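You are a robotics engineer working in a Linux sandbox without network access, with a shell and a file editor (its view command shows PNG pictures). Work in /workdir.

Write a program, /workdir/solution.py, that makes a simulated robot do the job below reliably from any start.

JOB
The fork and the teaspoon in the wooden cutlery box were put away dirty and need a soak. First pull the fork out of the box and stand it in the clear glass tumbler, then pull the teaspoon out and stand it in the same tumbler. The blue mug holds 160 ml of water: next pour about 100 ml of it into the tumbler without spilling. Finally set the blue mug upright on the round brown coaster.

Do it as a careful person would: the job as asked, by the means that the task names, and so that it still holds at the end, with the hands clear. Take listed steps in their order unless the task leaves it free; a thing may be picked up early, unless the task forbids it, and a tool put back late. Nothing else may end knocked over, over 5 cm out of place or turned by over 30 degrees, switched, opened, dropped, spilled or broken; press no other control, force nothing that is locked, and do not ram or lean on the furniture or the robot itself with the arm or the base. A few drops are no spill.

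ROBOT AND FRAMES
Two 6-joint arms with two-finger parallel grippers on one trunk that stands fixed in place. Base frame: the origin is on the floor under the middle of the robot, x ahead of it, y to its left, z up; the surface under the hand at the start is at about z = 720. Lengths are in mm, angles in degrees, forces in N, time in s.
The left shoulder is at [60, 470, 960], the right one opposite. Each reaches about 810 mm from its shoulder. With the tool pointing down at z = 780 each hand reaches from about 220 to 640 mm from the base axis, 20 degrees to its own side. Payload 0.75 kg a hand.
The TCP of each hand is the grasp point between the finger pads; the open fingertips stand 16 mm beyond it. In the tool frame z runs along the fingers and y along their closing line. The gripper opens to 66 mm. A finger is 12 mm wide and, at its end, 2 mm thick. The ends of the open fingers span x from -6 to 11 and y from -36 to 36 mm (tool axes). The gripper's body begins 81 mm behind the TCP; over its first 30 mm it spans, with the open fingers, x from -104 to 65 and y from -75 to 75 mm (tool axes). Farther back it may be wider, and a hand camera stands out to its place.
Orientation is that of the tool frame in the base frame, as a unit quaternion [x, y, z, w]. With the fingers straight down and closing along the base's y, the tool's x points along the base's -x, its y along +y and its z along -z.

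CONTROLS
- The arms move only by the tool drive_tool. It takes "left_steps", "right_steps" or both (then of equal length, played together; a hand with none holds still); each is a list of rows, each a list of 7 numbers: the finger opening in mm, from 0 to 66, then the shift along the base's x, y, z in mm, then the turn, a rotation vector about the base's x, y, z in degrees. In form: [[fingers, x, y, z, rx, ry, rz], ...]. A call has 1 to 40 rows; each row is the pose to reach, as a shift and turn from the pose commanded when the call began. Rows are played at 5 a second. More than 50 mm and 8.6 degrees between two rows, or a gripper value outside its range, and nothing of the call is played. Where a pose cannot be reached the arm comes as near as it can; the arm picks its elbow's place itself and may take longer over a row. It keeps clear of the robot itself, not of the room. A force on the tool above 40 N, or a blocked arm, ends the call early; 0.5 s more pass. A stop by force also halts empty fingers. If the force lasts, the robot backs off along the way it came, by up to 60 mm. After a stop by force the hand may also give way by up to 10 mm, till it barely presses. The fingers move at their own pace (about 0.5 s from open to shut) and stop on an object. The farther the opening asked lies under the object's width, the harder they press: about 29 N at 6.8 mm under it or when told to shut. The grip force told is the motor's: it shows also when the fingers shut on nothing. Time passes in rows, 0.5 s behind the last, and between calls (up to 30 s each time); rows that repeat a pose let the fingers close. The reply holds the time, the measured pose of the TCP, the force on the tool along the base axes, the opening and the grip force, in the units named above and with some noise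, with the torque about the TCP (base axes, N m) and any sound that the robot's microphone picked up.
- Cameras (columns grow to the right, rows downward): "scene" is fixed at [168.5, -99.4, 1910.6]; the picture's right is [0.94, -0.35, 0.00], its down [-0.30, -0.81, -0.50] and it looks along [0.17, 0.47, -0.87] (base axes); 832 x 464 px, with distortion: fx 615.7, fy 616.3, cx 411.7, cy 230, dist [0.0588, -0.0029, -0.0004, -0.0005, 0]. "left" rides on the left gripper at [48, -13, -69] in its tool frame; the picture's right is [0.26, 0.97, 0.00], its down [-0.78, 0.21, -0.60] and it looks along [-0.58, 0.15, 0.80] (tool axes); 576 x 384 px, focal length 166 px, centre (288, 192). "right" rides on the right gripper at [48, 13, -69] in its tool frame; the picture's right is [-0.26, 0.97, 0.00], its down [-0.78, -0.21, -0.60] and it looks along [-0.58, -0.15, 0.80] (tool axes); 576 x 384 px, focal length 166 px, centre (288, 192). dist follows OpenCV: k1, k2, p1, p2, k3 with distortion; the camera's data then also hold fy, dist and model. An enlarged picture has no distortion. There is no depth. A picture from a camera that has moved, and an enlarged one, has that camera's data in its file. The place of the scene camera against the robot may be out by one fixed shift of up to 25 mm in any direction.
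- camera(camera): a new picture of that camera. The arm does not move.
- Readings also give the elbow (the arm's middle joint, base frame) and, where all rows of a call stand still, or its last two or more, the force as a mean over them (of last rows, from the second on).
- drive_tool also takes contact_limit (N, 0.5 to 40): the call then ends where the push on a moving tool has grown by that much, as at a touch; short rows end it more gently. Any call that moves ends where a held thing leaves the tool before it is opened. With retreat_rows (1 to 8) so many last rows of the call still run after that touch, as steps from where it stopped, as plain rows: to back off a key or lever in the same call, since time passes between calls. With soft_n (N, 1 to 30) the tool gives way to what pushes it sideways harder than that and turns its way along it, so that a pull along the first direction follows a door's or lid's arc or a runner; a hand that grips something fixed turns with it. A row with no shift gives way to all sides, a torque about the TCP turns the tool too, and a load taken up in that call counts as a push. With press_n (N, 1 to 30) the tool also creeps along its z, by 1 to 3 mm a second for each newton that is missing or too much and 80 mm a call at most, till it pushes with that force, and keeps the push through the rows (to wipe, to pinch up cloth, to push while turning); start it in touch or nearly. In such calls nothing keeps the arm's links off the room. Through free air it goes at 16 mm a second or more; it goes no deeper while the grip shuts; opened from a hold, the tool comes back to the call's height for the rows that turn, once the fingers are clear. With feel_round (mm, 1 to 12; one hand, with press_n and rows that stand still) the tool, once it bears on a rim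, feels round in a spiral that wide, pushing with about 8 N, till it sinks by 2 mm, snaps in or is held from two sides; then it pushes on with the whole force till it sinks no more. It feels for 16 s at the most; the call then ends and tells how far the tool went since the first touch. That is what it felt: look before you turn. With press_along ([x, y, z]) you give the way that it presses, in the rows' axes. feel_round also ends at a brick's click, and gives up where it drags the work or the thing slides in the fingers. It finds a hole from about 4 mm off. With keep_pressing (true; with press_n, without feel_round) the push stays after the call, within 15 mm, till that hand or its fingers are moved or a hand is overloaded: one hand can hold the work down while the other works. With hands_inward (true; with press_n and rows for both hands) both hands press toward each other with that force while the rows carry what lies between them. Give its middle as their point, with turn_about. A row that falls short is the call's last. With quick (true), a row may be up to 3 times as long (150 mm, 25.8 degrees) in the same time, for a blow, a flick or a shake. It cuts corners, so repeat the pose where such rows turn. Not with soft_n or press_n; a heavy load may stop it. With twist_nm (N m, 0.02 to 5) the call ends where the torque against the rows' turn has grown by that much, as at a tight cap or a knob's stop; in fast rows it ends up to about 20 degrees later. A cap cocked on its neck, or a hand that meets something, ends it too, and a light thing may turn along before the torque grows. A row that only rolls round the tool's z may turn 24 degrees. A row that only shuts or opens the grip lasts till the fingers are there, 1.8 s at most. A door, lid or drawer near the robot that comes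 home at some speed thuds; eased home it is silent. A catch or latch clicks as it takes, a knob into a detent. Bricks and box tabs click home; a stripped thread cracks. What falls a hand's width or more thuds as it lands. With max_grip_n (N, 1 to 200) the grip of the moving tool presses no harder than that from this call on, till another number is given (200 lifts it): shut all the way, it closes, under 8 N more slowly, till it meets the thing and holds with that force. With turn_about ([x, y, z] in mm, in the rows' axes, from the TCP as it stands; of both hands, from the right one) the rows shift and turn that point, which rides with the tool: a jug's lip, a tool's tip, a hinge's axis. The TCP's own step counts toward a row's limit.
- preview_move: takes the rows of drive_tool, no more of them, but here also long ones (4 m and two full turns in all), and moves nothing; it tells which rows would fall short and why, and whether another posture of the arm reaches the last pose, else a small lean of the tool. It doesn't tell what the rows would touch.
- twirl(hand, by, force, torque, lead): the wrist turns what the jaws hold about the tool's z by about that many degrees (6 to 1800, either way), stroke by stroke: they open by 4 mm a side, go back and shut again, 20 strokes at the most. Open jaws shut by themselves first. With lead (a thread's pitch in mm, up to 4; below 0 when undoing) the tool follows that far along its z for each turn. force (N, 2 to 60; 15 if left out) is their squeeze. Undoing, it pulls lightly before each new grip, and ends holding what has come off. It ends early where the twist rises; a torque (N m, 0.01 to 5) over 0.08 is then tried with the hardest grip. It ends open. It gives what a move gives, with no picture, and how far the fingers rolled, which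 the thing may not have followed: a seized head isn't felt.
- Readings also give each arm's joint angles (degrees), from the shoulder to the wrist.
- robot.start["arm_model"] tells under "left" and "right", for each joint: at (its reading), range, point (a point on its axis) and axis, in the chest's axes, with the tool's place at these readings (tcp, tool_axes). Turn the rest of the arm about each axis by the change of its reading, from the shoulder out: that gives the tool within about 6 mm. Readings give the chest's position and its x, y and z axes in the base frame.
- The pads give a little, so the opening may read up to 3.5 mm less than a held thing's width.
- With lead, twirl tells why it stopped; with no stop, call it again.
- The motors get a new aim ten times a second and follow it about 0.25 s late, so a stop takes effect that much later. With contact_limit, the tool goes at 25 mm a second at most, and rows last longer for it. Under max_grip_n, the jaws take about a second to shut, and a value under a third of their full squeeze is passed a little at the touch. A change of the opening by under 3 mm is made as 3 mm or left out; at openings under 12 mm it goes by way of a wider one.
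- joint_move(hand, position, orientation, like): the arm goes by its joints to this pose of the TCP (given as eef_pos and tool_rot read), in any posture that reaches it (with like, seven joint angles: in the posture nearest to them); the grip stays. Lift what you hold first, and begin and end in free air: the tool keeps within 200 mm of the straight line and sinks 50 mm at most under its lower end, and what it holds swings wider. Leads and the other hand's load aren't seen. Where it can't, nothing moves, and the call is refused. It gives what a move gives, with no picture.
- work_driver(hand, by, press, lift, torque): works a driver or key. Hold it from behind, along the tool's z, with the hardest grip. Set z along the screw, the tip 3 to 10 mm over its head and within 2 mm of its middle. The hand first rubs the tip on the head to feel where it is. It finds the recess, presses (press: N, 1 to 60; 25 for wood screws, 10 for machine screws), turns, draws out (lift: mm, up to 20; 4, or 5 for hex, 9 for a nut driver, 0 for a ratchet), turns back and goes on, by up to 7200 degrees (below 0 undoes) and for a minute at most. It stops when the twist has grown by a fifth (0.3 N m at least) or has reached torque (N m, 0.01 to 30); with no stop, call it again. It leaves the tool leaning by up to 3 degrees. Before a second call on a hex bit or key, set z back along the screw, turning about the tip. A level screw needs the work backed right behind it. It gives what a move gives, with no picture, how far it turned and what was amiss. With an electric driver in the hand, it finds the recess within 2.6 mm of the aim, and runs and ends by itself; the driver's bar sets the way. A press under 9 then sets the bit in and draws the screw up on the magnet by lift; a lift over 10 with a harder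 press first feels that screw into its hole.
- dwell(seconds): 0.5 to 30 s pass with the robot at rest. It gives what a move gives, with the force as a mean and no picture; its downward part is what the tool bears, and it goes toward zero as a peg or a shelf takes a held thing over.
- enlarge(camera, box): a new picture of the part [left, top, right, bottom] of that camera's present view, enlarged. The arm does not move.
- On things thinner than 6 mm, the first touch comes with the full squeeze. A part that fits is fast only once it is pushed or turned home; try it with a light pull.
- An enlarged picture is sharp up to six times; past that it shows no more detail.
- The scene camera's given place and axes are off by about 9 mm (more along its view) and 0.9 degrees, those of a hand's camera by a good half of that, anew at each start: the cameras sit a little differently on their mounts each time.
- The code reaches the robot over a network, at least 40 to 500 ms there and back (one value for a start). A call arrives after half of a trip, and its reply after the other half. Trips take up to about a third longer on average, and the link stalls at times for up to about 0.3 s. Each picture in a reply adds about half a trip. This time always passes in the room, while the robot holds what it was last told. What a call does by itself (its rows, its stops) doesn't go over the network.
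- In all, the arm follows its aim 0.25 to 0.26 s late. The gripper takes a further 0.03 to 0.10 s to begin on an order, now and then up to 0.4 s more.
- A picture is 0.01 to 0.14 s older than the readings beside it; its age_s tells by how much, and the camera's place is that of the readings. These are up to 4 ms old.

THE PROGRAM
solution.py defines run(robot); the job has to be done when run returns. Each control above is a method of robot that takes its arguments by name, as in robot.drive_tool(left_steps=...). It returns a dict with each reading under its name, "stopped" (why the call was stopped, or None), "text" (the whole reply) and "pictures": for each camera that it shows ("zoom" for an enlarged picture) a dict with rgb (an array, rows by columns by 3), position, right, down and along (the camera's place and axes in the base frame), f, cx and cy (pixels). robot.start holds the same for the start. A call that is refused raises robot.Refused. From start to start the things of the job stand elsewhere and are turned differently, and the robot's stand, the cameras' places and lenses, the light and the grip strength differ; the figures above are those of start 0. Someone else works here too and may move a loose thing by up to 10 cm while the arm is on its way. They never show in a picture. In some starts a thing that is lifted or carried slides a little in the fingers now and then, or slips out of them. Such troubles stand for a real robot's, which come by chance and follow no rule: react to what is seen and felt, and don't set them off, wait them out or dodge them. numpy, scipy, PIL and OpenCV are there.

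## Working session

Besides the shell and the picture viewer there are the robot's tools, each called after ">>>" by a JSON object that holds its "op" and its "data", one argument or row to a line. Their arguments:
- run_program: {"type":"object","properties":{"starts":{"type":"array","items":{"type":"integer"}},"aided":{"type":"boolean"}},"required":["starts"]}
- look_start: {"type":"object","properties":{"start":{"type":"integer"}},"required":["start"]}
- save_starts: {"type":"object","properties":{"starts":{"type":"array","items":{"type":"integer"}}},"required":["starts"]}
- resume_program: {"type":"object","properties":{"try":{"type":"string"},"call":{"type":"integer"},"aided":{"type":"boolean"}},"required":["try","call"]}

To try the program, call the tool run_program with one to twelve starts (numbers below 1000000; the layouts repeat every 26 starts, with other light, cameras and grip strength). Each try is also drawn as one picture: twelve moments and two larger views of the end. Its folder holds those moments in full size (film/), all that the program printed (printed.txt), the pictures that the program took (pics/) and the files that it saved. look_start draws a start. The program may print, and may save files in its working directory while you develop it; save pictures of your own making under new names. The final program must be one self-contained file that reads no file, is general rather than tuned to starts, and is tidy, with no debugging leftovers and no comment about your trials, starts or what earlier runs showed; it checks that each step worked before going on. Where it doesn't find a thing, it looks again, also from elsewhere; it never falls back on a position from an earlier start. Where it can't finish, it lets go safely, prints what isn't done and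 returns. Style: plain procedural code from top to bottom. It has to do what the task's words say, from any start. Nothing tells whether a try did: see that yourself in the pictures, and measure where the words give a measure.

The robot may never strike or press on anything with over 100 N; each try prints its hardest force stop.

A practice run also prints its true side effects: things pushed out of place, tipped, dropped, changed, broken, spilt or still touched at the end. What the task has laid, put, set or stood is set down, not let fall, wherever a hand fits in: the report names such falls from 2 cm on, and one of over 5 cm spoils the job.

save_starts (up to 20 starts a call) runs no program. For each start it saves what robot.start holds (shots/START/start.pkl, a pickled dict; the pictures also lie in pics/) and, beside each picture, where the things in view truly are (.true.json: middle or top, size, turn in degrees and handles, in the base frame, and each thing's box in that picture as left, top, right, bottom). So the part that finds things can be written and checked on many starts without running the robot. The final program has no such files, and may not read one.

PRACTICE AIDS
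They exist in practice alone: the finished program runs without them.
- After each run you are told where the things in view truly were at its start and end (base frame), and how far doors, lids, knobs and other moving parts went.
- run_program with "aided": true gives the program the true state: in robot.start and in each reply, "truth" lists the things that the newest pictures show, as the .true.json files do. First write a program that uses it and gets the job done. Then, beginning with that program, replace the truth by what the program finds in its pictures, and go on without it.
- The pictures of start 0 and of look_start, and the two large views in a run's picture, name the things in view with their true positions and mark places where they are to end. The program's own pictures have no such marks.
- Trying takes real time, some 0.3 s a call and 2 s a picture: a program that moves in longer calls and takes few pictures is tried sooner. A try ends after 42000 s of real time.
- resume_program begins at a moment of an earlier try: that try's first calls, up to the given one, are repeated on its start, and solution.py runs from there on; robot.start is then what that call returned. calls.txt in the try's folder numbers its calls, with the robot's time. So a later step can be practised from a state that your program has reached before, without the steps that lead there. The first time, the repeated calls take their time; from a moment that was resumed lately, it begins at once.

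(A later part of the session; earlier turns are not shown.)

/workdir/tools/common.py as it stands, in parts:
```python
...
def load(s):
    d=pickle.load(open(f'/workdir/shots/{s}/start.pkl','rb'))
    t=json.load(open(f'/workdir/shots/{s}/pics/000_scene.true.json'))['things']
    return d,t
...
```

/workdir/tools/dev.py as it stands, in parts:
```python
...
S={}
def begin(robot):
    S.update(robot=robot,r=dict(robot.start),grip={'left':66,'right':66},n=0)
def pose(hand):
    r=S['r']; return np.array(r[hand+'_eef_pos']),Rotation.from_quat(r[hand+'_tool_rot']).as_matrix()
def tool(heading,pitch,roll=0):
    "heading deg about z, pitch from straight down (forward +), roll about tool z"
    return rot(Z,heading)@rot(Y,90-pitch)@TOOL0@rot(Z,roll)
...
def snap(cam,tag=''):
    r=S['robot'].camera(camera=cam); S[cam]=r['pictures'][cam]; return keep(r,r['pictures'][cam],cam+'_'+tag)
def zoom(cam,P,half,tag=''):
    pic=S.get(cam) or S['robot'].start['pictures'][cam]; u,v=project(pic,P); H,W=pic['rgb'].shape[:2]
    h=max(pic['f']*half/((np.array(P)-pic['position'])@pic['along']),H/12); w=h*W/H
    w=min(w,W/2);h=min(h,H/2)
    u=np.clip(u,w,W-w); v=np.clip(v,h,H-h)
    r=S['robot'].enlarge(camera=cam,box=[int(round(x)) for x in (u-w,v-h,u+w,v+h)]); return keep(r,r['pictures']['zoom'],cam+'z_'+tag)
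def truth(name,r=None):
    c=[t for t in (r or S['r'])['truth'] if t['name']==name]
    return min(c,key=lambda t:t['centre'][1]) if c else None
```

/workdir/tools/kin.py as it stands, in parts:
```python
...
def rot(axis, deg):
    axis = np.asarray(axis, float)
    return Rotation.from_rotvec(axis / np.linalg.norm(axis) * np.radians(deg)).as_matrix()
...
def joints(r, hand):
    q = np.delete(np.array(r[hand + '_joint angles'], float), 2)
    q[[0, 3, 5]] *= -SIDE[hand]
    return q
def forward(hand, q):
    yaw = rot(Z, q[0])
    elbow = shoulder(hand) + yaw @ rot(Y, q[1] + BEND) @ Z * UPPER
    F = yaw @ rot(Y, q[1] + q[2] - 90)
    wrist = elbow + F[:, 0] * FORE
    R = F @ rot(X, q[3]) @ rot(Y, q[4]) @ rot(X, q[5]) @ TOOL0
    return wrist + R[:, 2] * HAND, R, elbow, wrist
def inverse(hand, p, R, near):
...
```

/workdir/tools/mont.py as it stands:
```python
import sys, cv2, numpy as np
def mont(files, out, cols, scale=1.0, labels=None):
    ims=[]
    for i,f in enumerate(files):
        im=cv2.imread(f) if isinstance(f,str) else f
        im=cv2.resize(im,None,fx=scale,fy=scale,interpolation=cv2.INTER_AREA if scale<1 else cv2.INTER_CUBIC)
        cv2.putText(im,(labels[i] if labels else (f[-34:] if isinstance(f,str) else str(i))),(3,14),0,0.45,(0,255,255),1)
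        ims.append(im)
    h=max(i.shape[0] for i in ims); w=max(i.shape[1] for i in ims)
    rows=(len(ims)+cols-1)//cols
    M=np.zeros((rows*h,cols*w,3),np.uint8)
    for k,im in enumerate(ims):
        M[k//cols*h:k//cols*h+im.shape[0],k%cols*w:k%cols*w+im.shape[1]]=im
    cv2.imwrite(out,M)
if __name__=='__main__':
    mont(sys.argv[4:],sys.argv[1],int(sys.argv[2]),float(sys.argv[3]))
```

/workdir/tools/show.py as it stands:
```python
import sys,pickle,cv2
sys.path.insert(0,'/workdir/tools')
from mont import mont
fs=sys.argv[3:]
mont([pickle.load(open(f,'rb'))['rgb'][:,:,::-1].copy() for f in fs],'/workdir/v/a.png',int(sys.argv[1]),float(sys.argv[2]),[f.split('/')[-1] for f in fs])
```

```bash
cd /workdir; python3 - <<'E'
import sys,pickle; sys.path.insert(0,'tools')
from kin import *
np.set_printoptions(precision=2,suppress=True,linewidth=200)
for s in (9,3):
    L=pickle.load(open(f'runs/006_start{s}/log.pkl','rb'))
    prev=None
    for l in L[:26 if s==9 else 12]:
        qc=l['path'][-1]
        if prev is not None: print('dcmd',qc-prev[0],'dq',l['q']-prev[1],'err',l['q']-qc, 'perr',l['p'][0]-l['pc'][0])
        prev=(qc,l['q'])
    E=np.array([l['q']-l['path'][-1] for l in L]); print(np.percentile(E,[2,10,25,50,75,90,98],axis=0))
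E
```

```text
dcmd [-0.09  0.52 -1.    0.12  0.61  0.22] dq [ 0.   0.5 -0.8  0.3  0.3 -0.2] err [ 0.07 -0.27  0.79  0.36  0.06 -0.09] perr [-2.7  -1.46 -1.68]
dcmd [ 0.1  -1.4   1.21 -0.79 -0.21  1.57] dq [ 0.   0.   0.3 -0.9  0.   1.3] err [-0.03  1.13 -0.12  0.25  0.27 -0.35] perr [ 0.43  1.06 -9.37]
dcmd [ 0.69 -2.25  2.85 -2.11 -3.    2.42] dq [ 0.4 -1.1  2.7 -1.9 -2.7  2.3] err [-0.32  2.28 -0.27  0.46  0.57 -0.47] perr [  2.59   1.44 -20.14]
dcmd [-0.27  0.25 -0.6   0.64  0.83  0.26] dq [0.  0.  0.  0.1 0.4 0.3] err [-0.05  2.02  0.34 -0.08  0.14 -0.43] perr [  1.84   1.48 -21.07]
dcmd [ -5.93  -1.1   -4.51 -15.68   6.65  46.15] dq [ -5.8  -2.7  -4.8 -15.1   6.8  45.8] err [ 0.07  0.42  0.04  0.5   0.29 -0.78] perr [-1.4   1.86 -4.71]
dcmd [-0.3  -1.91  3.95 -0.64 -2.64  0.5 ] dq [-0.3 -0.1  3.6 -0.6 -2.6  0.9] err [ 0.08  2.23 -0.31  0.54  0.33 -0.38] perr [  1.75   5.2  -18.69]
dcmd [-0.19  0.06  0.    0.49 -0.04 -0.21] dq [0.  0.  0.  0.  0.1 0. ] err [ 0.27  2.17 -0.31  0.05  0.47 -0.17] perr [  1.56   5.12 -17.68]
dcmd [-0.96  3.93 -8.41 -0.11  6.58 -3.26] dq [-1.   2.2 -8.6  0.   6.4 -3.2] err [ 0.23  0.45 -0.5   0.15  0.29 -0.11] perr [-1.26  2.44 -1.27]
dcmd [ 0.27 -0.91  1.55 -0.33 -0.75  0.92] dq [ 0.  -0.1  1.8 -0.3 -0.9  0.7] err [-0.04  1.26 -0.26  0.19  0.13 -0.32] perr [  2.14   2.17 -10.08]
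dcmd [-10.81 -51.36  71.77  24.77 -49.76 -92.59] dq [-10.9 -51.7  71.6  25.2 -48.5 -92.8] err [-0.13  0.92 -0.43  0.62  1.4  -0.53] perr [-1.05  0.64 -5.65]
dcmd [-0.38 -0.17 -0.27  0.46  0.71 -0.26] dq [-0.3  0.   0.   0.1  0.  -0.3] err [-0.05  1.09 -0.16  0.27  0.69 -0.57] perr [ 0.14  1.06 -7.16]
dcmd [ 1.52 -1.47  1.6  -2.23 -0.66  4.37] dq [ 1.2 -1.5  1.  -1.7  0.   3.8] err [-0.36  1.06 -0.76  0.79  1.35 -1.14] perr [ 0.55  0.51 -4.23]
dcmd [-0.72  2.68 -0.99  2.22 -0.79 -2.53] dq [-0.4  1.4 -0.2  2.  -1.  -1.9] err [-0.04 -0.22  0.03  0.58  1.14 -0.51] perr [-4.28 -1.09 -1.73]
dcmd [ 1.46  2.57 -2.64 -4.99  1.75  8.6 ] dq [ 1.1  2.4 -2.6 -4.9  1.4  8.2] err [-0.41 -0.39  0.07  0.67  0.79 -0.91] perr [-2.55 -2.65 -0.08]
dcmd [ -0.22  28.26 -38.78  -2.75  31.96  89.11] dq [  0.6  28.1 -37.9  -3.8  30.9  89.9] err [ 0.41 -0.56  0.95 -0.38 -0.26 -0.13] perr [-4.06 -0.22 -1.07]
dcmd [ 0.38  0.29 -0.44 -0.5  -0.17 -0.4 ] dq [ 0.   0.5 -0.8  0.   0.3  0. ] err [ 0.04 -0.35  0.59  0.12  0.2   0.27] perr [-3.4  -1.16 -1.14]
dcmd [-0.54  0.09 -0.45  0.52  1.14 -0.59] dq [-0.4  0.   0.   0.4  0.6 -0.9] err [ 0.18 -0.44  1.03  0.   -0.34 -0.04] perr [-3.04 -0.61 -2.66]
dcmd [0.06 0.08 0.21 0.33 0.08 0.75] dq [ 0.   0.3 -0.5  0.   0.7  0.6] err [ 0.12 -0.22  0.32 -0.32  0.28 -0.18] perr [-2.11 -1.55 -0.29]
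dcmd [ 2.13 -1.65 -0.22 -1.98  1.48  1.29] dq [ 1.7  0.  -0.2 -1.2  1.4  1.2] err [-0.31  1.44  0.34  0.46  0.19 -0.27] perr [  2.02   0.26 -13.03]
dcmd [ -3.33 -21.55  32.    14.   -25.   -34.19] dq [ -2.8 -22.1  31.8  13.3 -24.9 -33.5] err [ 0.22  0.89  0.14 -0.25  0.29  0.42] perr [-0.29  1.05 -7.77]
dcmd [ 2.25 -2.75  4.75 -3.99 -4.51  4.85] dq [ 1.4 -2.5  4.3 -3.  -4.1  3.5] err [-0.63  1.13 -0.31  0.74  0.71 -0.94] perr [ 1.85 -0.66 -5.66]
dcmd [-1.99  1.59 -0.7   1.83 -1.94 -2.42] dq [-1.7  0.  -0.1  1.4 -1.7 -2.1] err [-0.34 -0.46  0.29  0.31  0.94 -0.62] perr [-3.42 -3.22 -1.23]
dcmd [-0.35 -1.54  0.03 -3.48  0.2   2.17] dq [-0.2  0.   0.  -2.9 -0.2  1.9] err [-0.18  1.08  0.26  0.89  0.55 -0.89] perr [-0.94  1.17 -9.86]
dcmd [ 2.49 -0.26  2.09 -3.1  -3.84  3.21] dq [ 2.6 -0.4  1.7 -3.6 -3.9  3.8] err [-0.08  0.95 -0.14  0.38  0.49 -0.31] perr [ 0.51  0.83 -6.18]
dcmd [  9.43  22.07 -19.39 -29.86   3.19 -16.18] dq [  9.1  20.6 -18.3 -29.1   2.7 -16.6] err [-0.41 -0.52  0.95  1.14  0.   -0.73] perr [-3.17 -4.63 -3.93]
[[-0.41 -0.54 -0.74 -0.5  -0.22 -1.1 ]
 [-0.34 -0.43 -0.56 -0.25  0.07 -0.9 ]
 [-0.18 -0.2  -0.31  0.03  0.2  -0.66]
 [-0.02  0.88 -0.13  0.37  0.48 -0.36]
 [ 0.13  1.28  0.25  0.58  0.7  -0.13]
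 [ 0.37  1.92  0.6   0.79  1.    0.03]
 [ 0.49  2.26  0.95  1.05  1.3   0.39]]
dcmd [-0.09  0.52 -1.    0.12  0.61  0.22] dq [ 0.   0.6 -1.3  0.1  0.9  0. ] err [-0.13  0.53 -1.11 -0.04  1.36 -0.19] perr [ 0.3  -1.86  0.72]
dcmd [ 0.1  -1.4   1.21 -0.79 -0.21  1.57] dq [ 0.   0.1  0.7 -0.5 -0.3  1.3] err [-0.23  2.03 -1.62  0.25  1.27 -0.45] perr [  2.33   1.56 -10.37]
dcmd [ 0.69 -2.25  2.85 -2.11 -3.    2.42] dq [ 0.7 -1.9  3.4 -2.1 -3.2  2.5] err [-0.22  2.38 -1.07  0.26  1.07 -0.37] perr [  2.89   1.74 -15.84]
dcmd [-0.27  0.25 -0.6   0.64  0.83  0.26] dq [0.  0.  0.  0.2 0.1 0.3] err [ 0.05  2.12 -0.46 -0.18  0.34 -0.33] perr [  2.54   2.68 -16.57]
dcmd [ -5.93  -1.1   -4.51 -15.68   6.65  46.15] dq [ -5.7  -2.6  -5.3 -15.4   7.5  45.7] err [ 0.27  0.62 -1.26  0.1   1.19 -0.78] perr [-2.6   1.76  0.99]
dcmd [-0.3  -1.91  3.95 -0.64 -2.64  0.5 ] dq [-0.3  0.1  3.7 -0.6 -2.6  0.8] err [ 0.28  2.63 -1.51  0.14  1.23 -0.48] perr [  1.55   5.8  -15.49]
dcmd [-0.19  0.06  0.    0.49 -0.04 -0.21] dq [-0.1  0.   0.   0.1  0.   0. ] err [ 0.37  2.57 -1.51 -0.25  1.27 -0.27] perr [  2.16   5.12 -14.68]
dcmd [-0.96  3.93 -8.41 -0.11  6.58 -3.26] dq [-0.9  2.  -8.  -0.2  6.4 -3.2] err [ 0.43  0.65 -1.1  -0.35  1.09 -0.21] perr [-1.96  1.64  0.23]
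dcmd [ 0.27 -0.91  1.55 -0.33 -0.75  0.92] dq [ 0.   0.   0.3 -0.2  0.   0.3] err [ 0.16  1.56 -2.36 -0.21  1.83 -0.82] perr [ 0.54  1.57 -1.88]
dcmd [-10.81 -51.36  71.77  24.77 -49.76 -92.59] dq [-10.9 -51.8  72.9  24.9 -50.  -91.9] err [ 0.07  1.12 -1.23 -0.08  1.6  -0.13] perr [ 1.25  1.64 -1.55]
dcmd [-0.38 -0.17 -0.27  0.46  0.71 -0.26] dq [-0.5 -0.1  0.   0.7  0.1 -0.7] err [-0.05  1.19 -0.96  0.17  0.99 -0.57] perr [ 1.84  2.06 -2.56]
[[-0.39 -0.5  -1.78 -0.62  0.32 -1.04]
 [-0.21 -0.16 -1.49 -0.4   0.73 -0.85]
 [-0.05  0.16 -1.23 -0.21  0.93 -0.64]
 [ 0.1   1.13 -0.95 -0.02  1.22 -0.34]
 [ 0.28  1.76 -0.48  0.24  1.36 -0.07]
 [ 0.49  2.02 -0.15  0.5   1.67  0.21]
 [ 0.65  2.56  0.17  0.87  1.87  0.58]]
```

```bash
cd /workdir/runs/005_start9; python3 ../../tools/show.py 2 1.6 04_*.pkl 08_*.pkl 10_*.pkl 18_*.pkl; python3 - <<'E'
import cv2,numpy as np
im=cv2.imread('/workdir/v/a.png'); cv2.imwrite('/workdir/v/a.png',cv2.resize((255*(im/255.)**0.7).astype(np.uint8),None,fx=.75,fy=.75))
import pickle,glob
for f in sorted(glob.glob('*.pkl')):
    t=[x for x in pickle.load(open(f,'rb'))['truth'] if x['name']=='cutlery box']
    if t: print(f,t); break
E
```

```text
05_right_a.pkl [{'name': 'cutlery box', 'centre': [591.0, -282.0, 767.0], 'size': [84.0, 100.0, 95.0], 'yaw': -94.0, 'tilt': 0, 'foot_top_z': [720.0, 815.0]}]
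```

View /workdir/v/a.png

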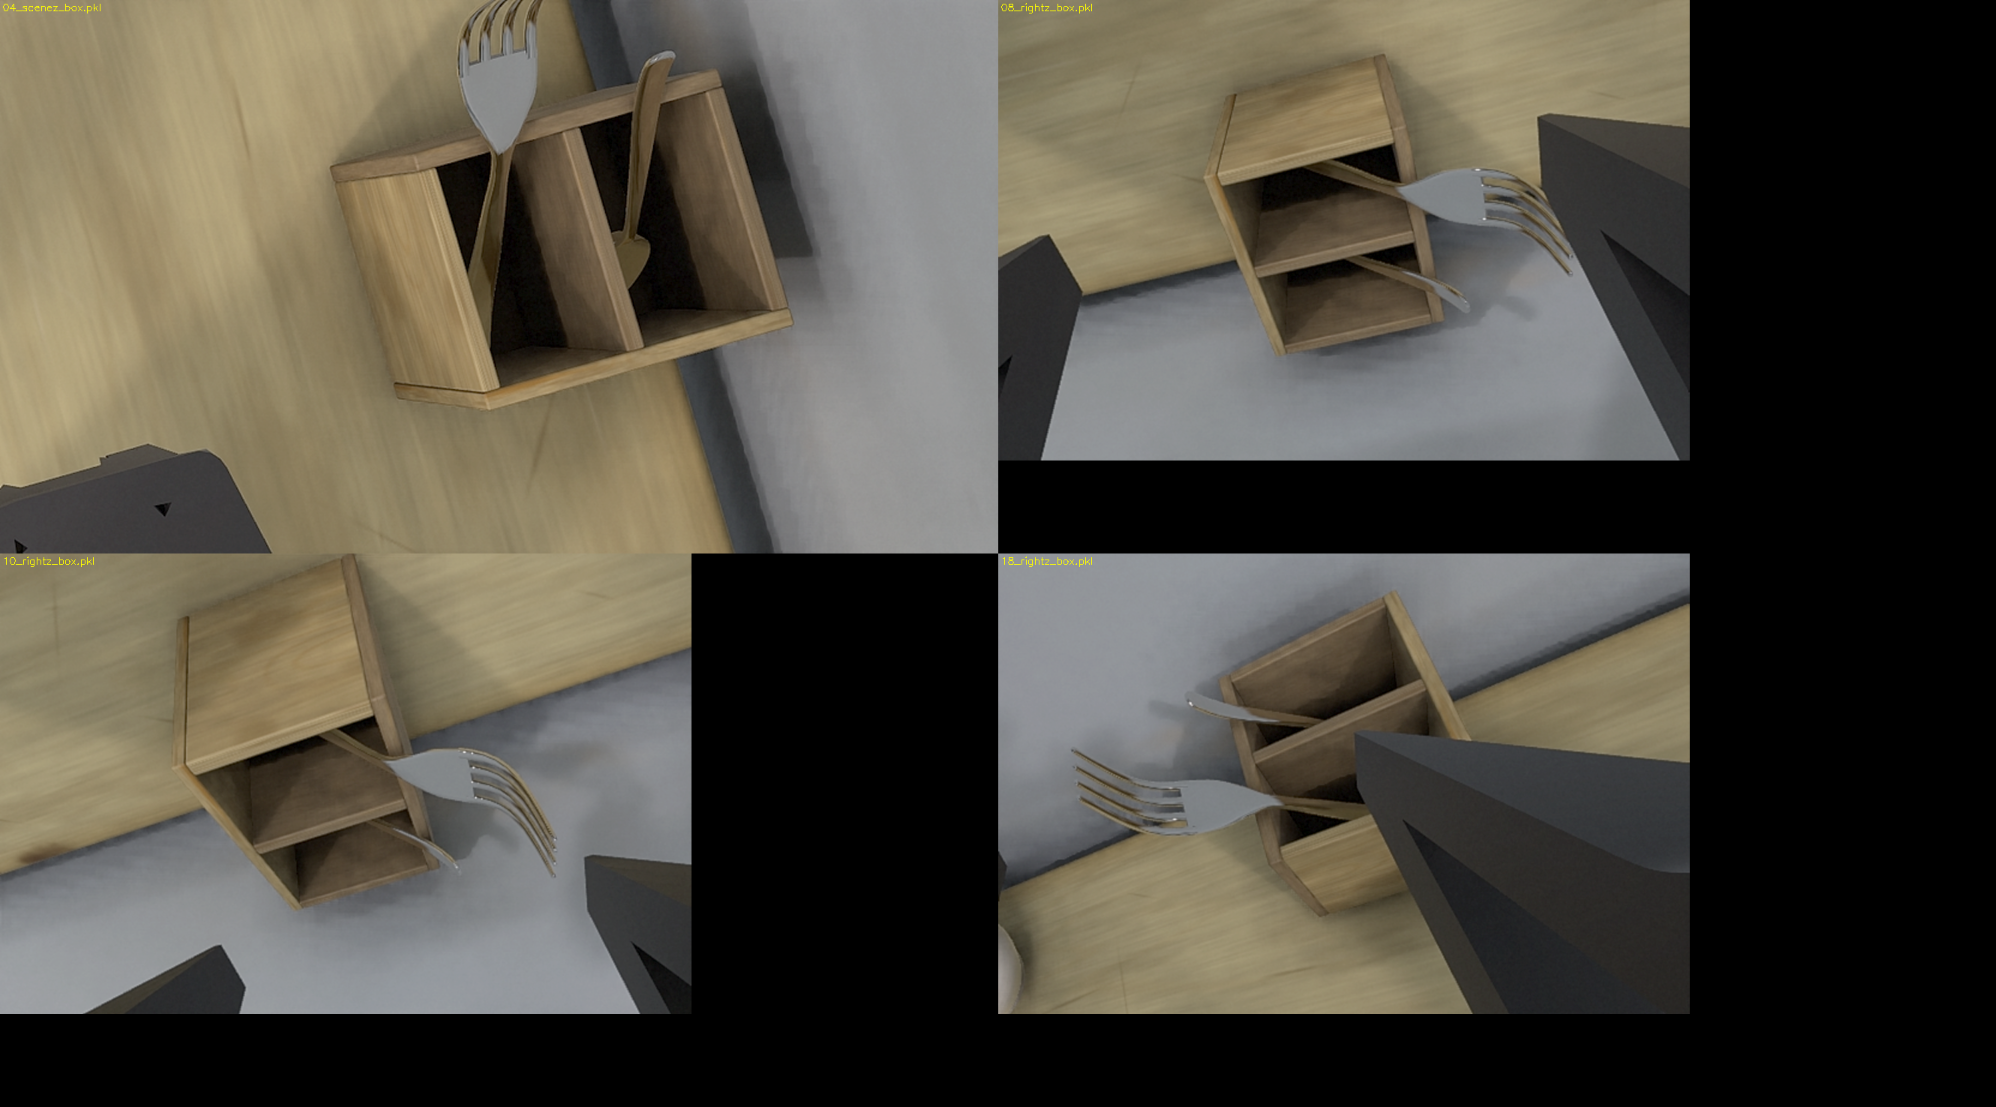

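```bash
cd /workdir
cat > tools/mot.py <<'E'
from dev import *
SLACK=np.array([0.3,1.1,0.55,0.4,0.5,0.45]); BAND=np.array([0.45,1.4,0.9,0.7,0.8,0.7])
WIND={'left':np.zeros(6),'right':np.zeros(6)}
def rotvec(R): return np.degrees(Rotation.from_matrix(R).as_rotvec())
def turn(v): return Rotation.from_rotvec(np.radians(v)).as_matrix()
def line(p0,R0,p1,R1,step=25,deg=5):
    rv=rotvec(R1@R0.T); n=int(max(1,np.ceil(1.3*np.linalg.norm(p1-p0)/step),np.ceil(1.3*np.linalg.norm(rv)/deg)))
    t=np.arange(1,n+1)/n; t=0.4*t+0.6*t*t*(3-2*t)
    return [(p0+(p1-p0)*s,turn(rv*s)@R0) for s in t]
def follow(hand,poses,grip=None,hold=1,**kw):
    if grip is not None: S['grip'][hand]=grip
    for a in range(0,len(poses),36):
        q0=q=joints(S['r'],hand); w=WIND[hand].copy(); c0=q0+w
        pc,Rc=forward(hand,c0)[:2]; rows=[]
        pm,Rm=pose(hand); q=inverse(hand,pm,Rm,q0); off=q0-q
        for p,R in poses[a:a+36]:
            qn=inverse(hand,p,R,q)
            assert qn is not None,('unreachable',p)
            d=qn-q; q=qn
            w=np.clip(w+np.clip(6*d,-1.2,1.2)*(1 if len(poses)>1 else 2),np.minimum(w,-SLACK),np.maximum(w,SLACK))
            p1,R1=forward(hand,q+off+w)[:2]
            rows.append([float(x) for x in (S['grip'][hand],*(p1-pc),*rotvec(R1@Rc.T))])
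        r=S['robot'].drive_tool(**{hand+'_steps':rows+[rows[-1]]*hold},**kw); S['r'].update(r)
        WIND[hand]=np.clip(q+off+w-joints(r,hand),-BAND,BAND)
        if r['stopped']: print('STOP',r['stopped']); WIND[hand]*=0; break
    return r
def go(hand,p=None,R=None,grip=None,step=25,deg=5,tol=None,quiet=False,**kw):
    p0,R0=pose(hand); p=p0 if p is None else np.array(p,float); R=R0 if R is None else R
    r=follow(hand,line(p0,R0,p,R,step,deg),grip,**kw); errs=[]
    for k in range(6):
        p1,R1=pose(hand); errs.append(round(float(np.linalg.norm(p1-p)),1))
        if r['stopped'] or tol is None or errs[-1]<tol or k==5: break
        r=follow(hand,[(p,R)],**kw)
    if not quiet: print('go',hand,p1,'errs',errs,rotvec(R1@R.T),'F',r[hand+'_force'],'w',r[hand+'_grip_width'],r[hand+'_finger_force'],'q',joints(r,hand),[l for l in r['text'].split('\n') if not l.startswith(('left','right','chest','time'))])
    return r
def grip(hand,w,**kw):
    S['grip'][hand]=w
    r=S['robot'].drive_tool(**{hand+'_steps':[[w,0,0,0,0,0,0]]*3},**kw); S['r'].update(r)
    print('grip',r[hand+'_grip_width'],r[hand+'_finger_force'],r['stopped'],pose(hand)[0]); return r
E
cat > solution.py <<'E'
import sys; sys.path.insert(0,'/workdir/tools')
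from mot import *
def tr(n):
    r=S['robot'].camera(camera='scene'); t=truth(n,r); print('   ',t); return t
def run(robot):
    begin(robot); h='right'
    tum=np.array(truth('tumbler')['centre']); mug=np.array(truth('mug')['centre']); co=np.array(truth('coaster')['centre'])
    go('left',[330,400,1100],tool(0,0))
    go(h,[300,-200,1050],tool(0,0),tol=1.5)
    # grip on the +x side... closing axis radial
    az=200; e=rot(Z,az)@X     # radial direction of the grip
    R=tool(az-90,0)
    g=mug+36.5*e; g[2]=815-16
    go(h,g+[0,0,130],R,grip=40,tol=1.5); snap(h,'m0'); zoom(h,[mug[0],mug[1],800],60,'m0')
    go(h,g+[0,0,50],R,tol=1.5); snap(h,'m1'); zoom(h,[mug[0],mug[1],800],60,'m1')
    go(h,g,R,step=10,tol=1.5); snap(h,'m2'); tr('mug')
    grip(h,0); snap(h,'m3'); tr('mug')
    go(h,g+[0,0,30],R,step=8,tol=1.5); tr('mug'); snap(h,'m4')
    go(h,g+[0,0,130],R,step=10,tol=1.5); tr('mug'); snap(h,'m5'); zoom(h,mug+[0,0,130],50,'m5')
    snap('scene'); zoom('scene',mug+[0,0,130],70,'m5')
E
```

```text
(no output)
```

>>> {"op": "run_program", "data": {
  "starts": [9],
  "aided": true
}}

```text
start 9: the program ran to its end; ended at 52 s after 48 calls; force stops 0; side effects: none; picture: runs/007_start9/film.png
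truly, at the start (base frame, mm): fork middle [569.0, -257.0, 804.0], turned 86.0 degrees; tumbler middle [241.0, -202.0, 766.0], turned 38.0 degrees; teaspoon middle [615.0, -274.0, 784.0], turned -95.0 degrees; mug middle [242.0, -25.0, 767.0], turned -87.0 degrees; coaster middle [405.0, -92.0, 723.0], turned 108.0 degrees; lid middle [443.0, 48.0, 873.0], turned -84.0 degrees; kettle lid middle [325.0, -455.0, 935.0], turned to -0.0 degrees (shut 0.0, open 82.0); coffee jar middle [443.0, 48.0, 801.0], turned -84.0 degrees; mug middle [301.0, 170.0, 767.0], turned -94.0 degrees; water bottle middle [482.0, 186.0, 826.0], turned -94.0 degrees; kettle middle [301.0, -466.0, 835.0], turned -154.0 degrees; sugar bowl lid middle [585.0, -1.0, 796.0], turned -74.0 degrees; sugar bowl middle [585.0, -1.0, 752.0], turned -74.0 degrees; lid middle [606.0, 158.0, 827.0], turned -89.0 degrees; tea tin middle [606.0, 158.0, 776.0], turned -89.0 degrees; kettle base middle [328.0, -453.0, 730.0], turned -94.0 degrees
truly, at the end (base frame, mm): fork middle [569.0, -257.0, 804.0], turned 86.0 degrees; tumbler middle [241.0, -202.0, 766.0], turned 38.0 degrees; teaspoon middle [615.0, -274.0, 784.0], turned -95.0 degrees; mug middle [242.0, -25.0, 767.0], turned -86.0 degrees; coaster middle [405.0, -92.0, 723.0], turned 108.0 degrees; lid middle [443.0, 48.0, 873.0], turned -84.0 degrees; coffee jar middle [443.0, 48.0, 801.0], turned -84.0 degrees; mug middle [301.0, 170.0, 767.0], turned -94.0 degrees; water bottle middle [482.0, 186.0, 826.0], turned -94.0 degrees; sugar bowl lid middle [585.0, -1.0, 796.0], turned -74.0 degrees; sugar bowl middle [585.0, -1.0, 752.0], turned -74.0 degrees; kettle lid middle [325.0, -455.0, 935.0], turned to -0.0 degrees (shut 0.0,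 open 82.0)
truly, parts that move: kettle lid turns from 0 (shut) to 82 (open) degrees: -0 at the start, -0 to -0 on the way, -0 at the end
go left [ 329.7  402.5 1112.2] errs [12.5] [-1.1  0.2 -0. ] F [4.6, -2.1, -4.8] w 65.9 0.1 q [-13.3 -14.7  95.7  -1.2  98.9 -13.4] []
go right [ 299.7 -199.8 1050.5] errs [6.1, 2.6, 1.8, 3.5, 2.1, 0.6] [-0.1  0.2 -0.1] F [-9.2, -6.9, -6.9] w 65.9 0.0 q [48.4  0.5 91.3  0.1 88.5 48.4] []
go right [208.3 -37.6 928.7] errs [6.6, 5.2, 2.3, 0.7] [ 0.4  0.6 -0.4] F [-0.6, 3.0, -6.7] w 40.0 0.0 q [ 70.8  22.4  84.2   0.6  73.3 -39.1] []
go right [206.5 -39.1 847.4] errs [7.6, 5.4, 4.1, 3.6, 1.8, 2.6] [-0.4  0.  -0.2] F [6.3, 14.8, -5.2] w 40.0 0.1 q [ 71.3  28.5  91.1  -0.2  60.8 -38.4] []
go right [205.7 -41.5 834.4] errs [35.7, 35.7, 35.7, 35.7, 35.7, 35.7] [-0.2 -0.1  0.3] F [-2.2, -5.2, 3.1] w 40.0 0.1 q [ 71.3  29.3  92.6  -0.2  58.4 -38.9] []
    {'name': 'mug', 'centre': [242.0, -25.0, 767.0], 'size': [116.0, 78.0, 95.0], 'yaw': -87.0, 'tilt': 0, 'foot_top_z': [720.0, 815.0], 'handles': [[245.0, -79.0, 775.0]]}
grip 0.0 25.9 None [205.6 -41.9 834.1]
    {'name': 'mug', 'centre': [242.0, -25.0, 767.0], 'size': [116.0, 78.0, 95.0], 'yaw': -87.0, 'tilt': 0, 'foot_top_z': [720.0, 815.0], 'handles': [[245.0, -79.0, 775.0]]}
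go right [206.8 -39.3 827.3] errs [7.6, 6.0, 3.9, 3.3, 3.0, 2.6] [-0.6  0.1  0.2] F [-2.5, -7.9, 4.0] w 0.0 25.9 q [ 71.2  30.6  91.8  -0.1  58.2 -39. ] []
    {'name': 'mug', 'centre': [242.0, -25.0, 767.0], 'size': [116.0, 78.0, 95.0], 'yaw': -86.0, 'tilt': 0, 'foot_top_z': [720.0, 815.0], 'handles': [[245.0, -79.0, 775.0]]}
go right [208.3 -37.3 928.9] errs [3.4, 5.6, 0.6] [0.3 0.1 0.1] F [2.9, 7.8, 1.1] w 0.0 26.2 q [ 71.   22.4  84.3   0.2  73.1 -39.2] []
    {'name': 'mug', 'centre': [242.0, -25.0, 767.0], 'size': [116.0, 78.0, 95.0], 'yaw': -86.0, 'tilt': 0, 'foot_top_z': [720.0, 815.0], 'handles': [[245.0, -79.0, 775.0]]}
```

```bash
cd /workdir/runs/007_start9; python3 ../../tools/show.py 3 1 0[1-6]*.pkl; python3 - <<'E'
import pickle
print({k:v for k,v in pickle.load(open('05_right_m2.pkl','rb'))['readings'].items() if k!='truth'}.keys())
E
cd /workdir; cat > solution.py <<'E'
import sys; sys.path.insert(0,'/workdir/tools')
from mot import *
def pv(h,p,R):
    p0,R0=pose(h)
    return S['robot'].preview_move(**{h+'_steps':[[40.,*map(float,np.array(p)-p0),*map(float,rotvec(R@R0.T))]]})['text']
def run(robot):
    begin(robot); h='right'
    go('left',[330,400,1100],tool(0,0))
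    go(h,[280,-100,960],tool(60,0),tol=3,grip=40)
    for hd in (110,90,45,0,-45,-90,-130):
        for x in (180,200,220,240,260,280):
            print(hd,x,pv(h,[x,-100,790],tool(hd,0)))
E
```

```text
dict_keys(['stopped', 'time_s', 'left_eef_pos', 'left_tool_rot', 'left_force', 'left_ft_torque', 'left_grip_width', 'left_finger_force', 'left_joint angles', 'left_elbow', 'right_eef_pos', 'right_tool_rot', 'right_force', 'right_ft_torque', 'right_grip_width', 'right_finger_force', 'right_joint angles', 'right_elbow', 'chest position', 'chest axes', 'arm_model', "left joints allow a turn about the tool's z of", "right joints allow a turn about the tool's z of", 'right hand out of reach, approached as far as the arm can'])
```

View /workdir/v/a.png

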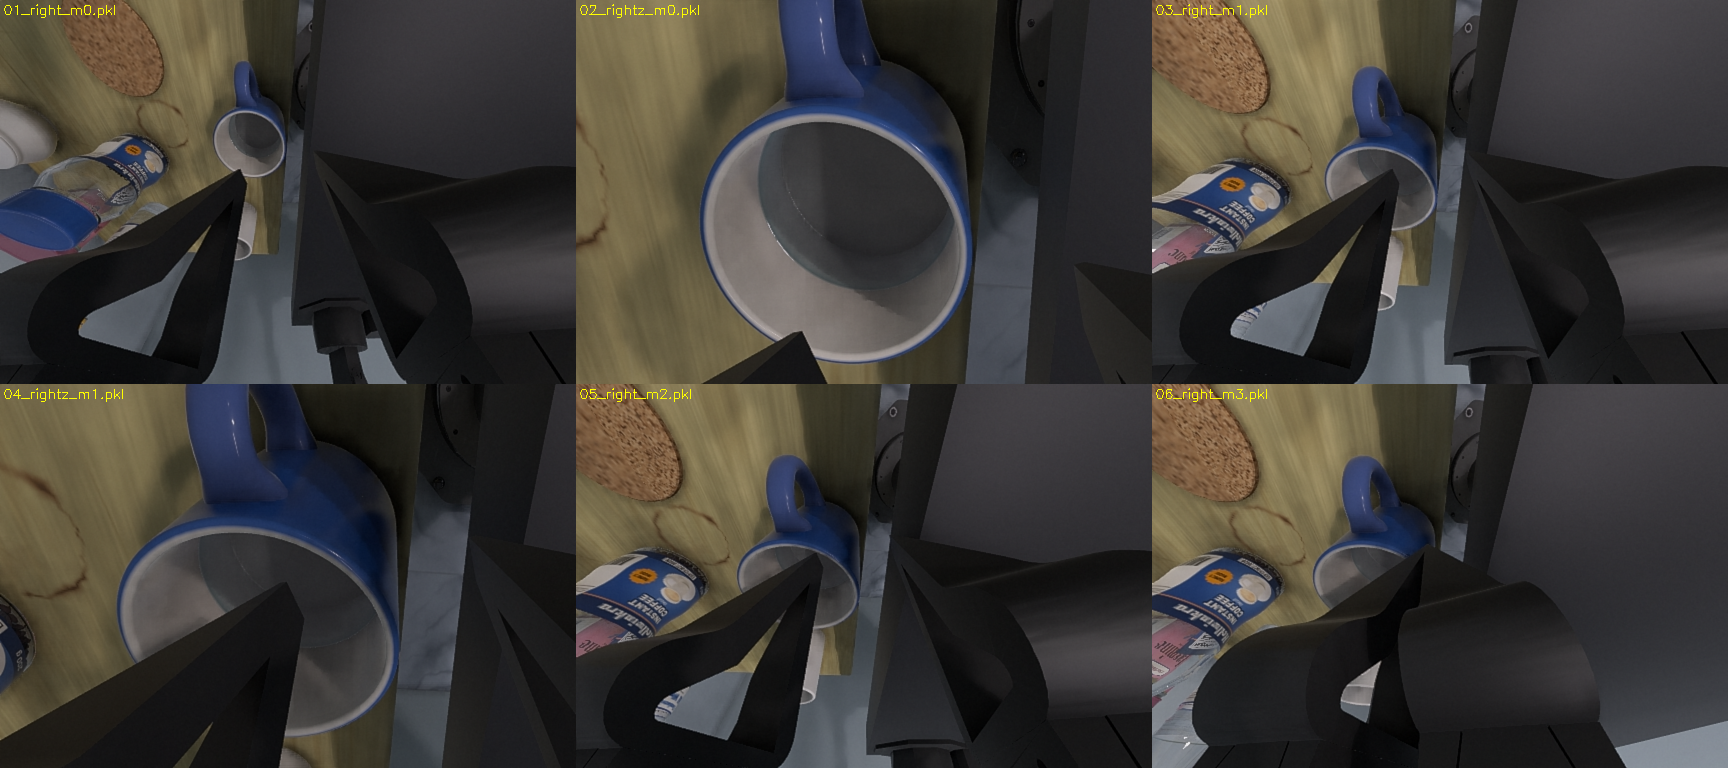

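>>> {"op": "run_program", "data": {
  "starts": [9],
  "aided": true
}}

```text
start 9: the program ran to its end; ended at 16 s after 45 calls; force stops 0; side effects: none; picture: runs/008_start9/film.png
truly, at the start (base frame, mm): fork middle [569.0, -257.0, 804.0], turned 86.0 degrees; tumbler middle [241.0, -202.0, 766.0], turned 38.0 degrees; teaspoon middle [615.0, -274.0, 784.0], turned -95.0 degrees; mug middle [242.0, -25.0, 767.0], turned -87.0 degrees; coaster middle [405.0, -92.0, 723.0], turned 108.0 degrees; lid middle [443.0, 48.0, 873.0], turned -84.0 degrees; kettle lid middle [325.0, -455.0, 935.0], turned to -0.0 degrees (shut 0.0, open 82.0); coffee jar middle [443.0, 48.0, 801.0], turned -84.0 degrees; mug middle [301.0, 170.0, 767.0], turned -94.0 degrees; water bottle middle [482.0, 186.0, 826.0], turned -94.0 degrees; kettle middle [301.0, -466.0, 835.0], turned -154.0 degrees; sugar bowl lid middle [585.0, -1.0, 796.0], turned -74.0 degrees; sugar bowl middle [585.0, -1.0, 752.0], turned -74.0 degrees; lid middle [606.0, 158.0, 827.0], turned -89.0 degrees; tea tin middle [606.0, 158.0, 776.0], turned -89.0 degrees; kettle base middle [328.0, -453.0, 730.0], turned -94.0 degrees
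truly, at the end (base frame, mm): fork middle [569.0, -257.0, 804.0], turned 86.0 degrees; tumbler middle [241.0, -202.0, 766.0], turned 38.0 degrees; teaspoon middle [615.0, -274.0, 784.0], turned -95.0 degrees; mug middle [242.0, -25.0, 767.0], turned -87.0 degrees; coaster middle [405.0, -92.0, 723.0], turned 108.0 degrees; lid middle [443.0, 48.0, 873.0], turned -84.0 degrees; coffee jar middle [443.0, 48.0, 801.0], turned -84.0 degrees; lid middle [482.0, 186.0, 930.0], turned -94.0 degrees; mug middle [301.0, 170.0, 767.0], turned -94.0 degrees; kettle lid middle [325.0, -455.0, 935.0], turned to -0.0 degrees (shut 0.0, open 82.0); sugar bowl lid middle [585.0, -1.0, 796.0], turned -74.0 degrees; water bottle middle [482.0, 186.0, 826.0], turned -94.0 degrees; sugar bowl middle [585.0, -1.0, 752.0], turned -74.0 degrees; kettle middle [301.0, -466.0, 835.0], turned -154.0 degrees; cutlery box middle [591.0, -282.0, 767.0], turned -94.0 degrees; kettle base middle [328.0, -453.0, 730.0], turned -94.0 degrees
truly, parts that move: kettle lid turns from 0 (shut) to 82 (open) degrees: -0 at the start, -0 to -0 on the way, -0 at the end
 1 (row 1: the arm would meet the robot's body; short by 24.0 mm and 4.0 degrees; no clear posture reaches the last pose from here)
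90 220 every row is in reach
90 240 every row is in reach
90 260 every row is in reach
90 280 every row is in reach
45 180 right hand would fall short: row 1 (row 1: the arm would meet the robot's body; short by 44.0 mm and 3.0 degrees; no clear posture reaches the last pose from here)
45 200 right hand would fall short: row 1 (row 1: the arm would meet the robot's body; short by 22.0 mm and 2.0 degrees; no clear posture reaches the last pose from here)
45 220 every row is in reach
45 240 every row is in reach
45 260 every row is in reach
45 280 every row is in reach
0 180 right hand would fall short: row 1 (row 1: the arm would meet the robot's body; short by 26.0 mm and 8.0 degrees; no clear posture reaches the last pose from here)
0 200 every row is in reach
0 220 every row is in reach
0 240 every row is in reach
0 260 every row is in reach
0 280 every row is in reach
-45 180 right hand would fall short: row 1 (row 1: the arm would meet the robot's body; short by 37.0 mm and 19.0 degrees; no clear posture reaches the last pose from here)
-45 200 right hand would fall short: row 1 (row 1: the arm would meet the robot's body; short by 19.0 mm and 10.0 degrees; no clear posture reaches the last pose from here)
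-45 220 every row is in reach
-45 240 every row is in reach
-45 260 every row is in reach
-45 280 every row is in reach
-90 180 right hand would fall short: row 1 (row 1: the arm would meet the robot's body; short by 44.0 mm and 33.0 degrees; no clear posture reaches the last pose from here)
-90 200 right hand would fall short: row 1 (row 1: the arm would meet the robot's body; short by 23.0 mm and 18.0 degrees; no clear posture reaches the last pose from here)
-90 220 every row is in reach
-90 240 every row is in reach
-90 260 every row is in reach
-90 280 every row is in reach
-130 180 right hand would fall short: row 1 (row 1: the arm would meet the robot's body; short by 30.0 mm and 25.0 degrees; no clear posture reaches the last pose from here)
-130 200 right hand would fall short: row 1 (row 1: the arm would meet the robot's body; short by 15.0 mm and 14.0 degrees; no clear posture reaches the last pose from here; it does with the tool turned by [-2.0, 30.0, -1.0] degrees about the base axes)
-130 220 every row is in reach
-130 240 every row is in reach
-130 260 every row is in reach
-130 280 every row is in reach
```

```bash
cd /workdir
sed -i "s/if not l.startswith(('left','right','chest','time'))/if not l.startswith(('left_','right_','chest','time','left joints','right joints'))/" tools/mot.py
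cat > solution.py <<'E'
import sys; sys.path.insert(0,'/workdir/tools')
from mot import *
def tr(n):
    r=S['robot'].camera(camera='scene'); t=truth(n,r); print('   ',t['centre'],t['yaw'],t['tilt'],t['foot_top_z']); return t
def run(robot):
    begin(robot); h='right'
    tum=np.array(truth('tumbler')['centre']); mug=np.array(truth('mug')['centre']); co=np.array(truth('coaster')['centre'])
    go('left',[330,400,1100],tool(0,0),quiet=True)
    go(h,[300,-200,1050],tool(0,0),quiet=True)
    az=50; e=rot(Z,az)@X
    R=tool(az+90,0)
    g=mug+36.5*e; g[2]=815-16
    go(h,g+[0,0,100],R,grip=36,tol=2,quiet=True); snap(h,'m0'); zoom(h,[mug[0],mug[1],800],60,'m0')
    go(h,g+[0,0,40],R,tol=2,quiet=True)
    go(h,g,R,step=10,tol=2); snap(h,'m2'); tr('mug')
    grip(h,0); snap(h,'m3'); tr('mug')
    go(h,g+[0,0,30],R,step=8,tol=3,quiet=True); tr('mug')
    go(h,g+[0,0,130],R,step=10,tol=3); tr('mug'); snap(h,'m5'); zoom(h,mug+[0,0,130],50,'m5')
    snap('scene'); zoom('scene',mug+[0,0,130],70,'m5')
    d=-e; lip0=g+[0,0,130+16]+d*75.5; p0=g+[0,0,130]; ax=np.cross(Z,d)
    def at(a,lip):
        Q=rot(ax,a); return lip+Q@(p0-lip0),Q@R
    lip=np.array([tum[0],tum[1],812.])-d*20
    go(h,*at(0,lip+[0,0,110]),step=12,deg=3,quiet=True)
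    go('left',tum+[170,110,110],tool(-150,70,180),quiet=True)
    for a,z in ((20,95),(40,60),(50,35),(55,25),(60,20),(65,20),(70,20)):
        go(h,*at(a,lip+[0,0,z]),step=8,deg=1.5); r=robot.dwell(seconds=2); print(a,[l for l in r['text'].split('\n') if not l.startswith(('left_','right_','chest','time'))]); t=tr('mug')
        snap(h,'p%d'%a); snap('left'); zoom('left',tum+[0,0,40],110,'p%d'%a)
    for a,z in ((50,35),(20,95),(0,120)):
        go(h,*at(a,lip+[0,0,z]),step=8,deg=3,quiet=True)
    tr('mug'); snap(h,'end'); snap('left'); zoom('left',tum,60,'end'); snap('scene'); zoom('scene',tum,70,'end')
E
```

```text
(no output)
```

>>> {"op": "run_program", "data": {
  "starts": [9],
  "aided": true
}}

```text
start 9: the program crashed; ended at 47 s after 34 calls; force stops 0; side effects: mug is still touched; picture: runs/009_start9/film.png
truly, at the start (base frame, mm): fork middle [569.0, -257.0, 804.0], turned 86.0 degrees; tumbler middle [241.0, -202.0, 766.0], turned 38.0 degrees; teaspoon middle [615.0, -274.0, 784.0], turned -95.0 degrees; mug middle [242.0, -25.0, 767.0], turned -87.0 degrees; coaster middle [405.0, -92.0, 723.0], turned 108.0 degrees; lid middle [443.0, 48.0, 873.0], turned -84.0 degrees; kettle lid middle [325.0, -455.0, 935.0], turned to -0.0 degrees (shut 0.0, open 82.0); coffee jar middle [443.0, 48.0, 801.0], turned -84.0 degrees; mug middle [301.0, 170.0, 767.0], turned -94.0 degrees; water bottle middle [482.0, 186.0, 826.0], turned -94.0 degrees; kettle middle [301.0, -466.0, 835.0], turned -154.0 degrees; sugar bowl lid middle [585.0, -1.0, 796.0], turned -74.0 degrees; sugar bowl middle [585.0, -1.0, 752.0], turned -74.0 degrees; lid middle [606.0, 158.0, 827.0], turned -89.0 degrees; tea tin middle [606.0, 158.0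, 776.0], turned -89.0 degrees; kettle base middle [328.0, -453.0, 730.0], turned -94.0 degrees
truly, at the end (base frame, mm): fork middle [569.0, -257.0, 804.0], turned 86.0 degrees; tumbler middle [241.0, -202.0, 766.0], turned 38.0 degrees; teaspoon middle [615.0, -274.0, 784.0], turned -95.0 degrees; mug middle [285.0, -173.0, 883.0], turned -69.0 degrees; coaster middle [405.0, -92.0, 723.0], turned 108.0 degrees; lid middle [443.0, 48.0, 873.0], turned -84.0 degrees; coffee jar middle [443.0, 48.0, 801.0], turned -84.0 degrees; lid middle [482.0, 186.0, 930.0], turned -94.0 degrees; kettle lid middle [325.0, -455.0, 935.0], turned to -0.0 degrees (shut 0.0, open 82.0); sugar bowl lid middle [585.0, -1.0, 796.0], turned -74.0 degrees; mug middle [301.0, 170.0, 767.0], turned -94.0 degrees; sugar bowl middle [585.0, -1.0, 752.0], turned -74.0 degrees; kettle middle [301.0, -466.0, 835.0], turned -154.0 degrees; cutlery box middle [591.0, -282.0, 767.0], turned -94.0 degrees; kettle base middle [328.0, -453.0, 730.0], turned -94.0 degrees; water bottle middle [482.0, 186.0, 826.0], turned -94.0 degrees
truly, parts that move: kettle lid turns from 0 (shut) to 82 (open) degrees: -0 at the start, -0 to -0 on the way, -0 at the end
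go right [265.8   3.  798.4] errs [4.8, 4.3, 2.9, 2.3, 0.7] [ 0.4  0.7 -0.7] F [1.2, 5.0, 2.9] w 35.9 0.1 q [ 66.2  43.5  74.    0.9  62.5 -73.6] []
    [242.0, -25.0, 767.0] -87.0 0 [720.0, 815.0]
grip 3.8 33.4 None [263.6   2.5 797.2]
    [242.0, -38.0, 768.0] -71.0 1 [719.0, 816.0]
    [244.0, -38.0, 799.0] -70.0 2 [749.0, 848.0]
go right [265.2   3.1 929.2] errs [4.6, 4.8, 0.4] [ 0.   0.1 -0.2] F [7.9, 16.7, -2.6] w 3.5 33.1 q [ 66.5  34.5  64.    0.1  81.4 -73.3] []
    [245.0, -38.0, 898.0] -70.0 2 [848.0, 948.0]
Traceback (most recent call last):
  File "solution.py", line 25, in run
    go('left',tum+[170,110,110],tool(-150,70,180),quiet=True)
    ~~^^^^^^^^^^^^^^^^^^^^^^^^^^^^^^^^^^^^^^^^^^^^^^^^^^^^^^^
  File "/workdir/tools/mot.py", line 29, in go
    r=follow(hand,line(p0,R0,p,R,step,deg),grip,**kw); errs=[]
  File "/workdir/tools/mot.py", line 18, in follow
    assert qn is not None,('unreachable',p)
           ^^^^^^^^^^^^^^
AssertionError: ('unreachable', array([393. ,  17.8, 928.5]))
```

```bash
cd /workdir; cat > solution.py <<'E'
import sys; sys.path.insert(0,'/workdir/tools')
from mot import *
def tr(n):
    r=S['robot'].camera(camera='scene'); t=truth(n,r); print('   ',t['centre'],t['yaw'],t['tilt'],t['foot_top_z']); return t
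def run(robot):
    begin(robot); h='right'; S['r'].update(robot.dwell(seconds=0.5)); S['grip'][h]=0
    tum=np.array([241,-202,766.]); p0,R=pose(h)
    m=np.array(tr('mug')['centre'])+19*(rot(Z,110)@X); m[2]=930
    d=rot(Z,245)@X; lip0=m+d*39; ax=np.cross(Z,d)
    m=np.array(tr('mug')['centre']); lip0=m+d*39; lip0[2]=930
    def at(a,lip):
        Q=rot(ax,a); return lip+Q@(p0-lip0),Q@R
    lip=np.array([tum[0],tum[1],812.])-d*20
    go('left',[340,0,1000],tool(-80,40,0),quiet=True)
    for a,z in ((20,95),(40,60),(50,35),(55,25),(60,20),(65,20),(70,20)):
        go(h,*at(a,lip+[0,0,z]),step=8,deg=1.5); r=robot.dwell(seconds=2); print(a,[l for l in r['text'].split('\n') if not l.startswith(('left_','right_','chest','time'))]); t=tr('mug')
        snap(h,'p%d'%a); snap('left'); zoom('left',tum+[0,0,40],110,'p%d'%a)
    for a,z in ((50,35),(20,95),(0,120)):
        go(h,*at(a,lip+[0,0,z]),step=8,deg=3,quiet=True)
    tr('mug'); snap(h,'end'); snap('left'); zoom('left',tum,60,'end'); snap('scene'); zoom('scene',tum,70,'end')
E
```

```text
(no output)
```

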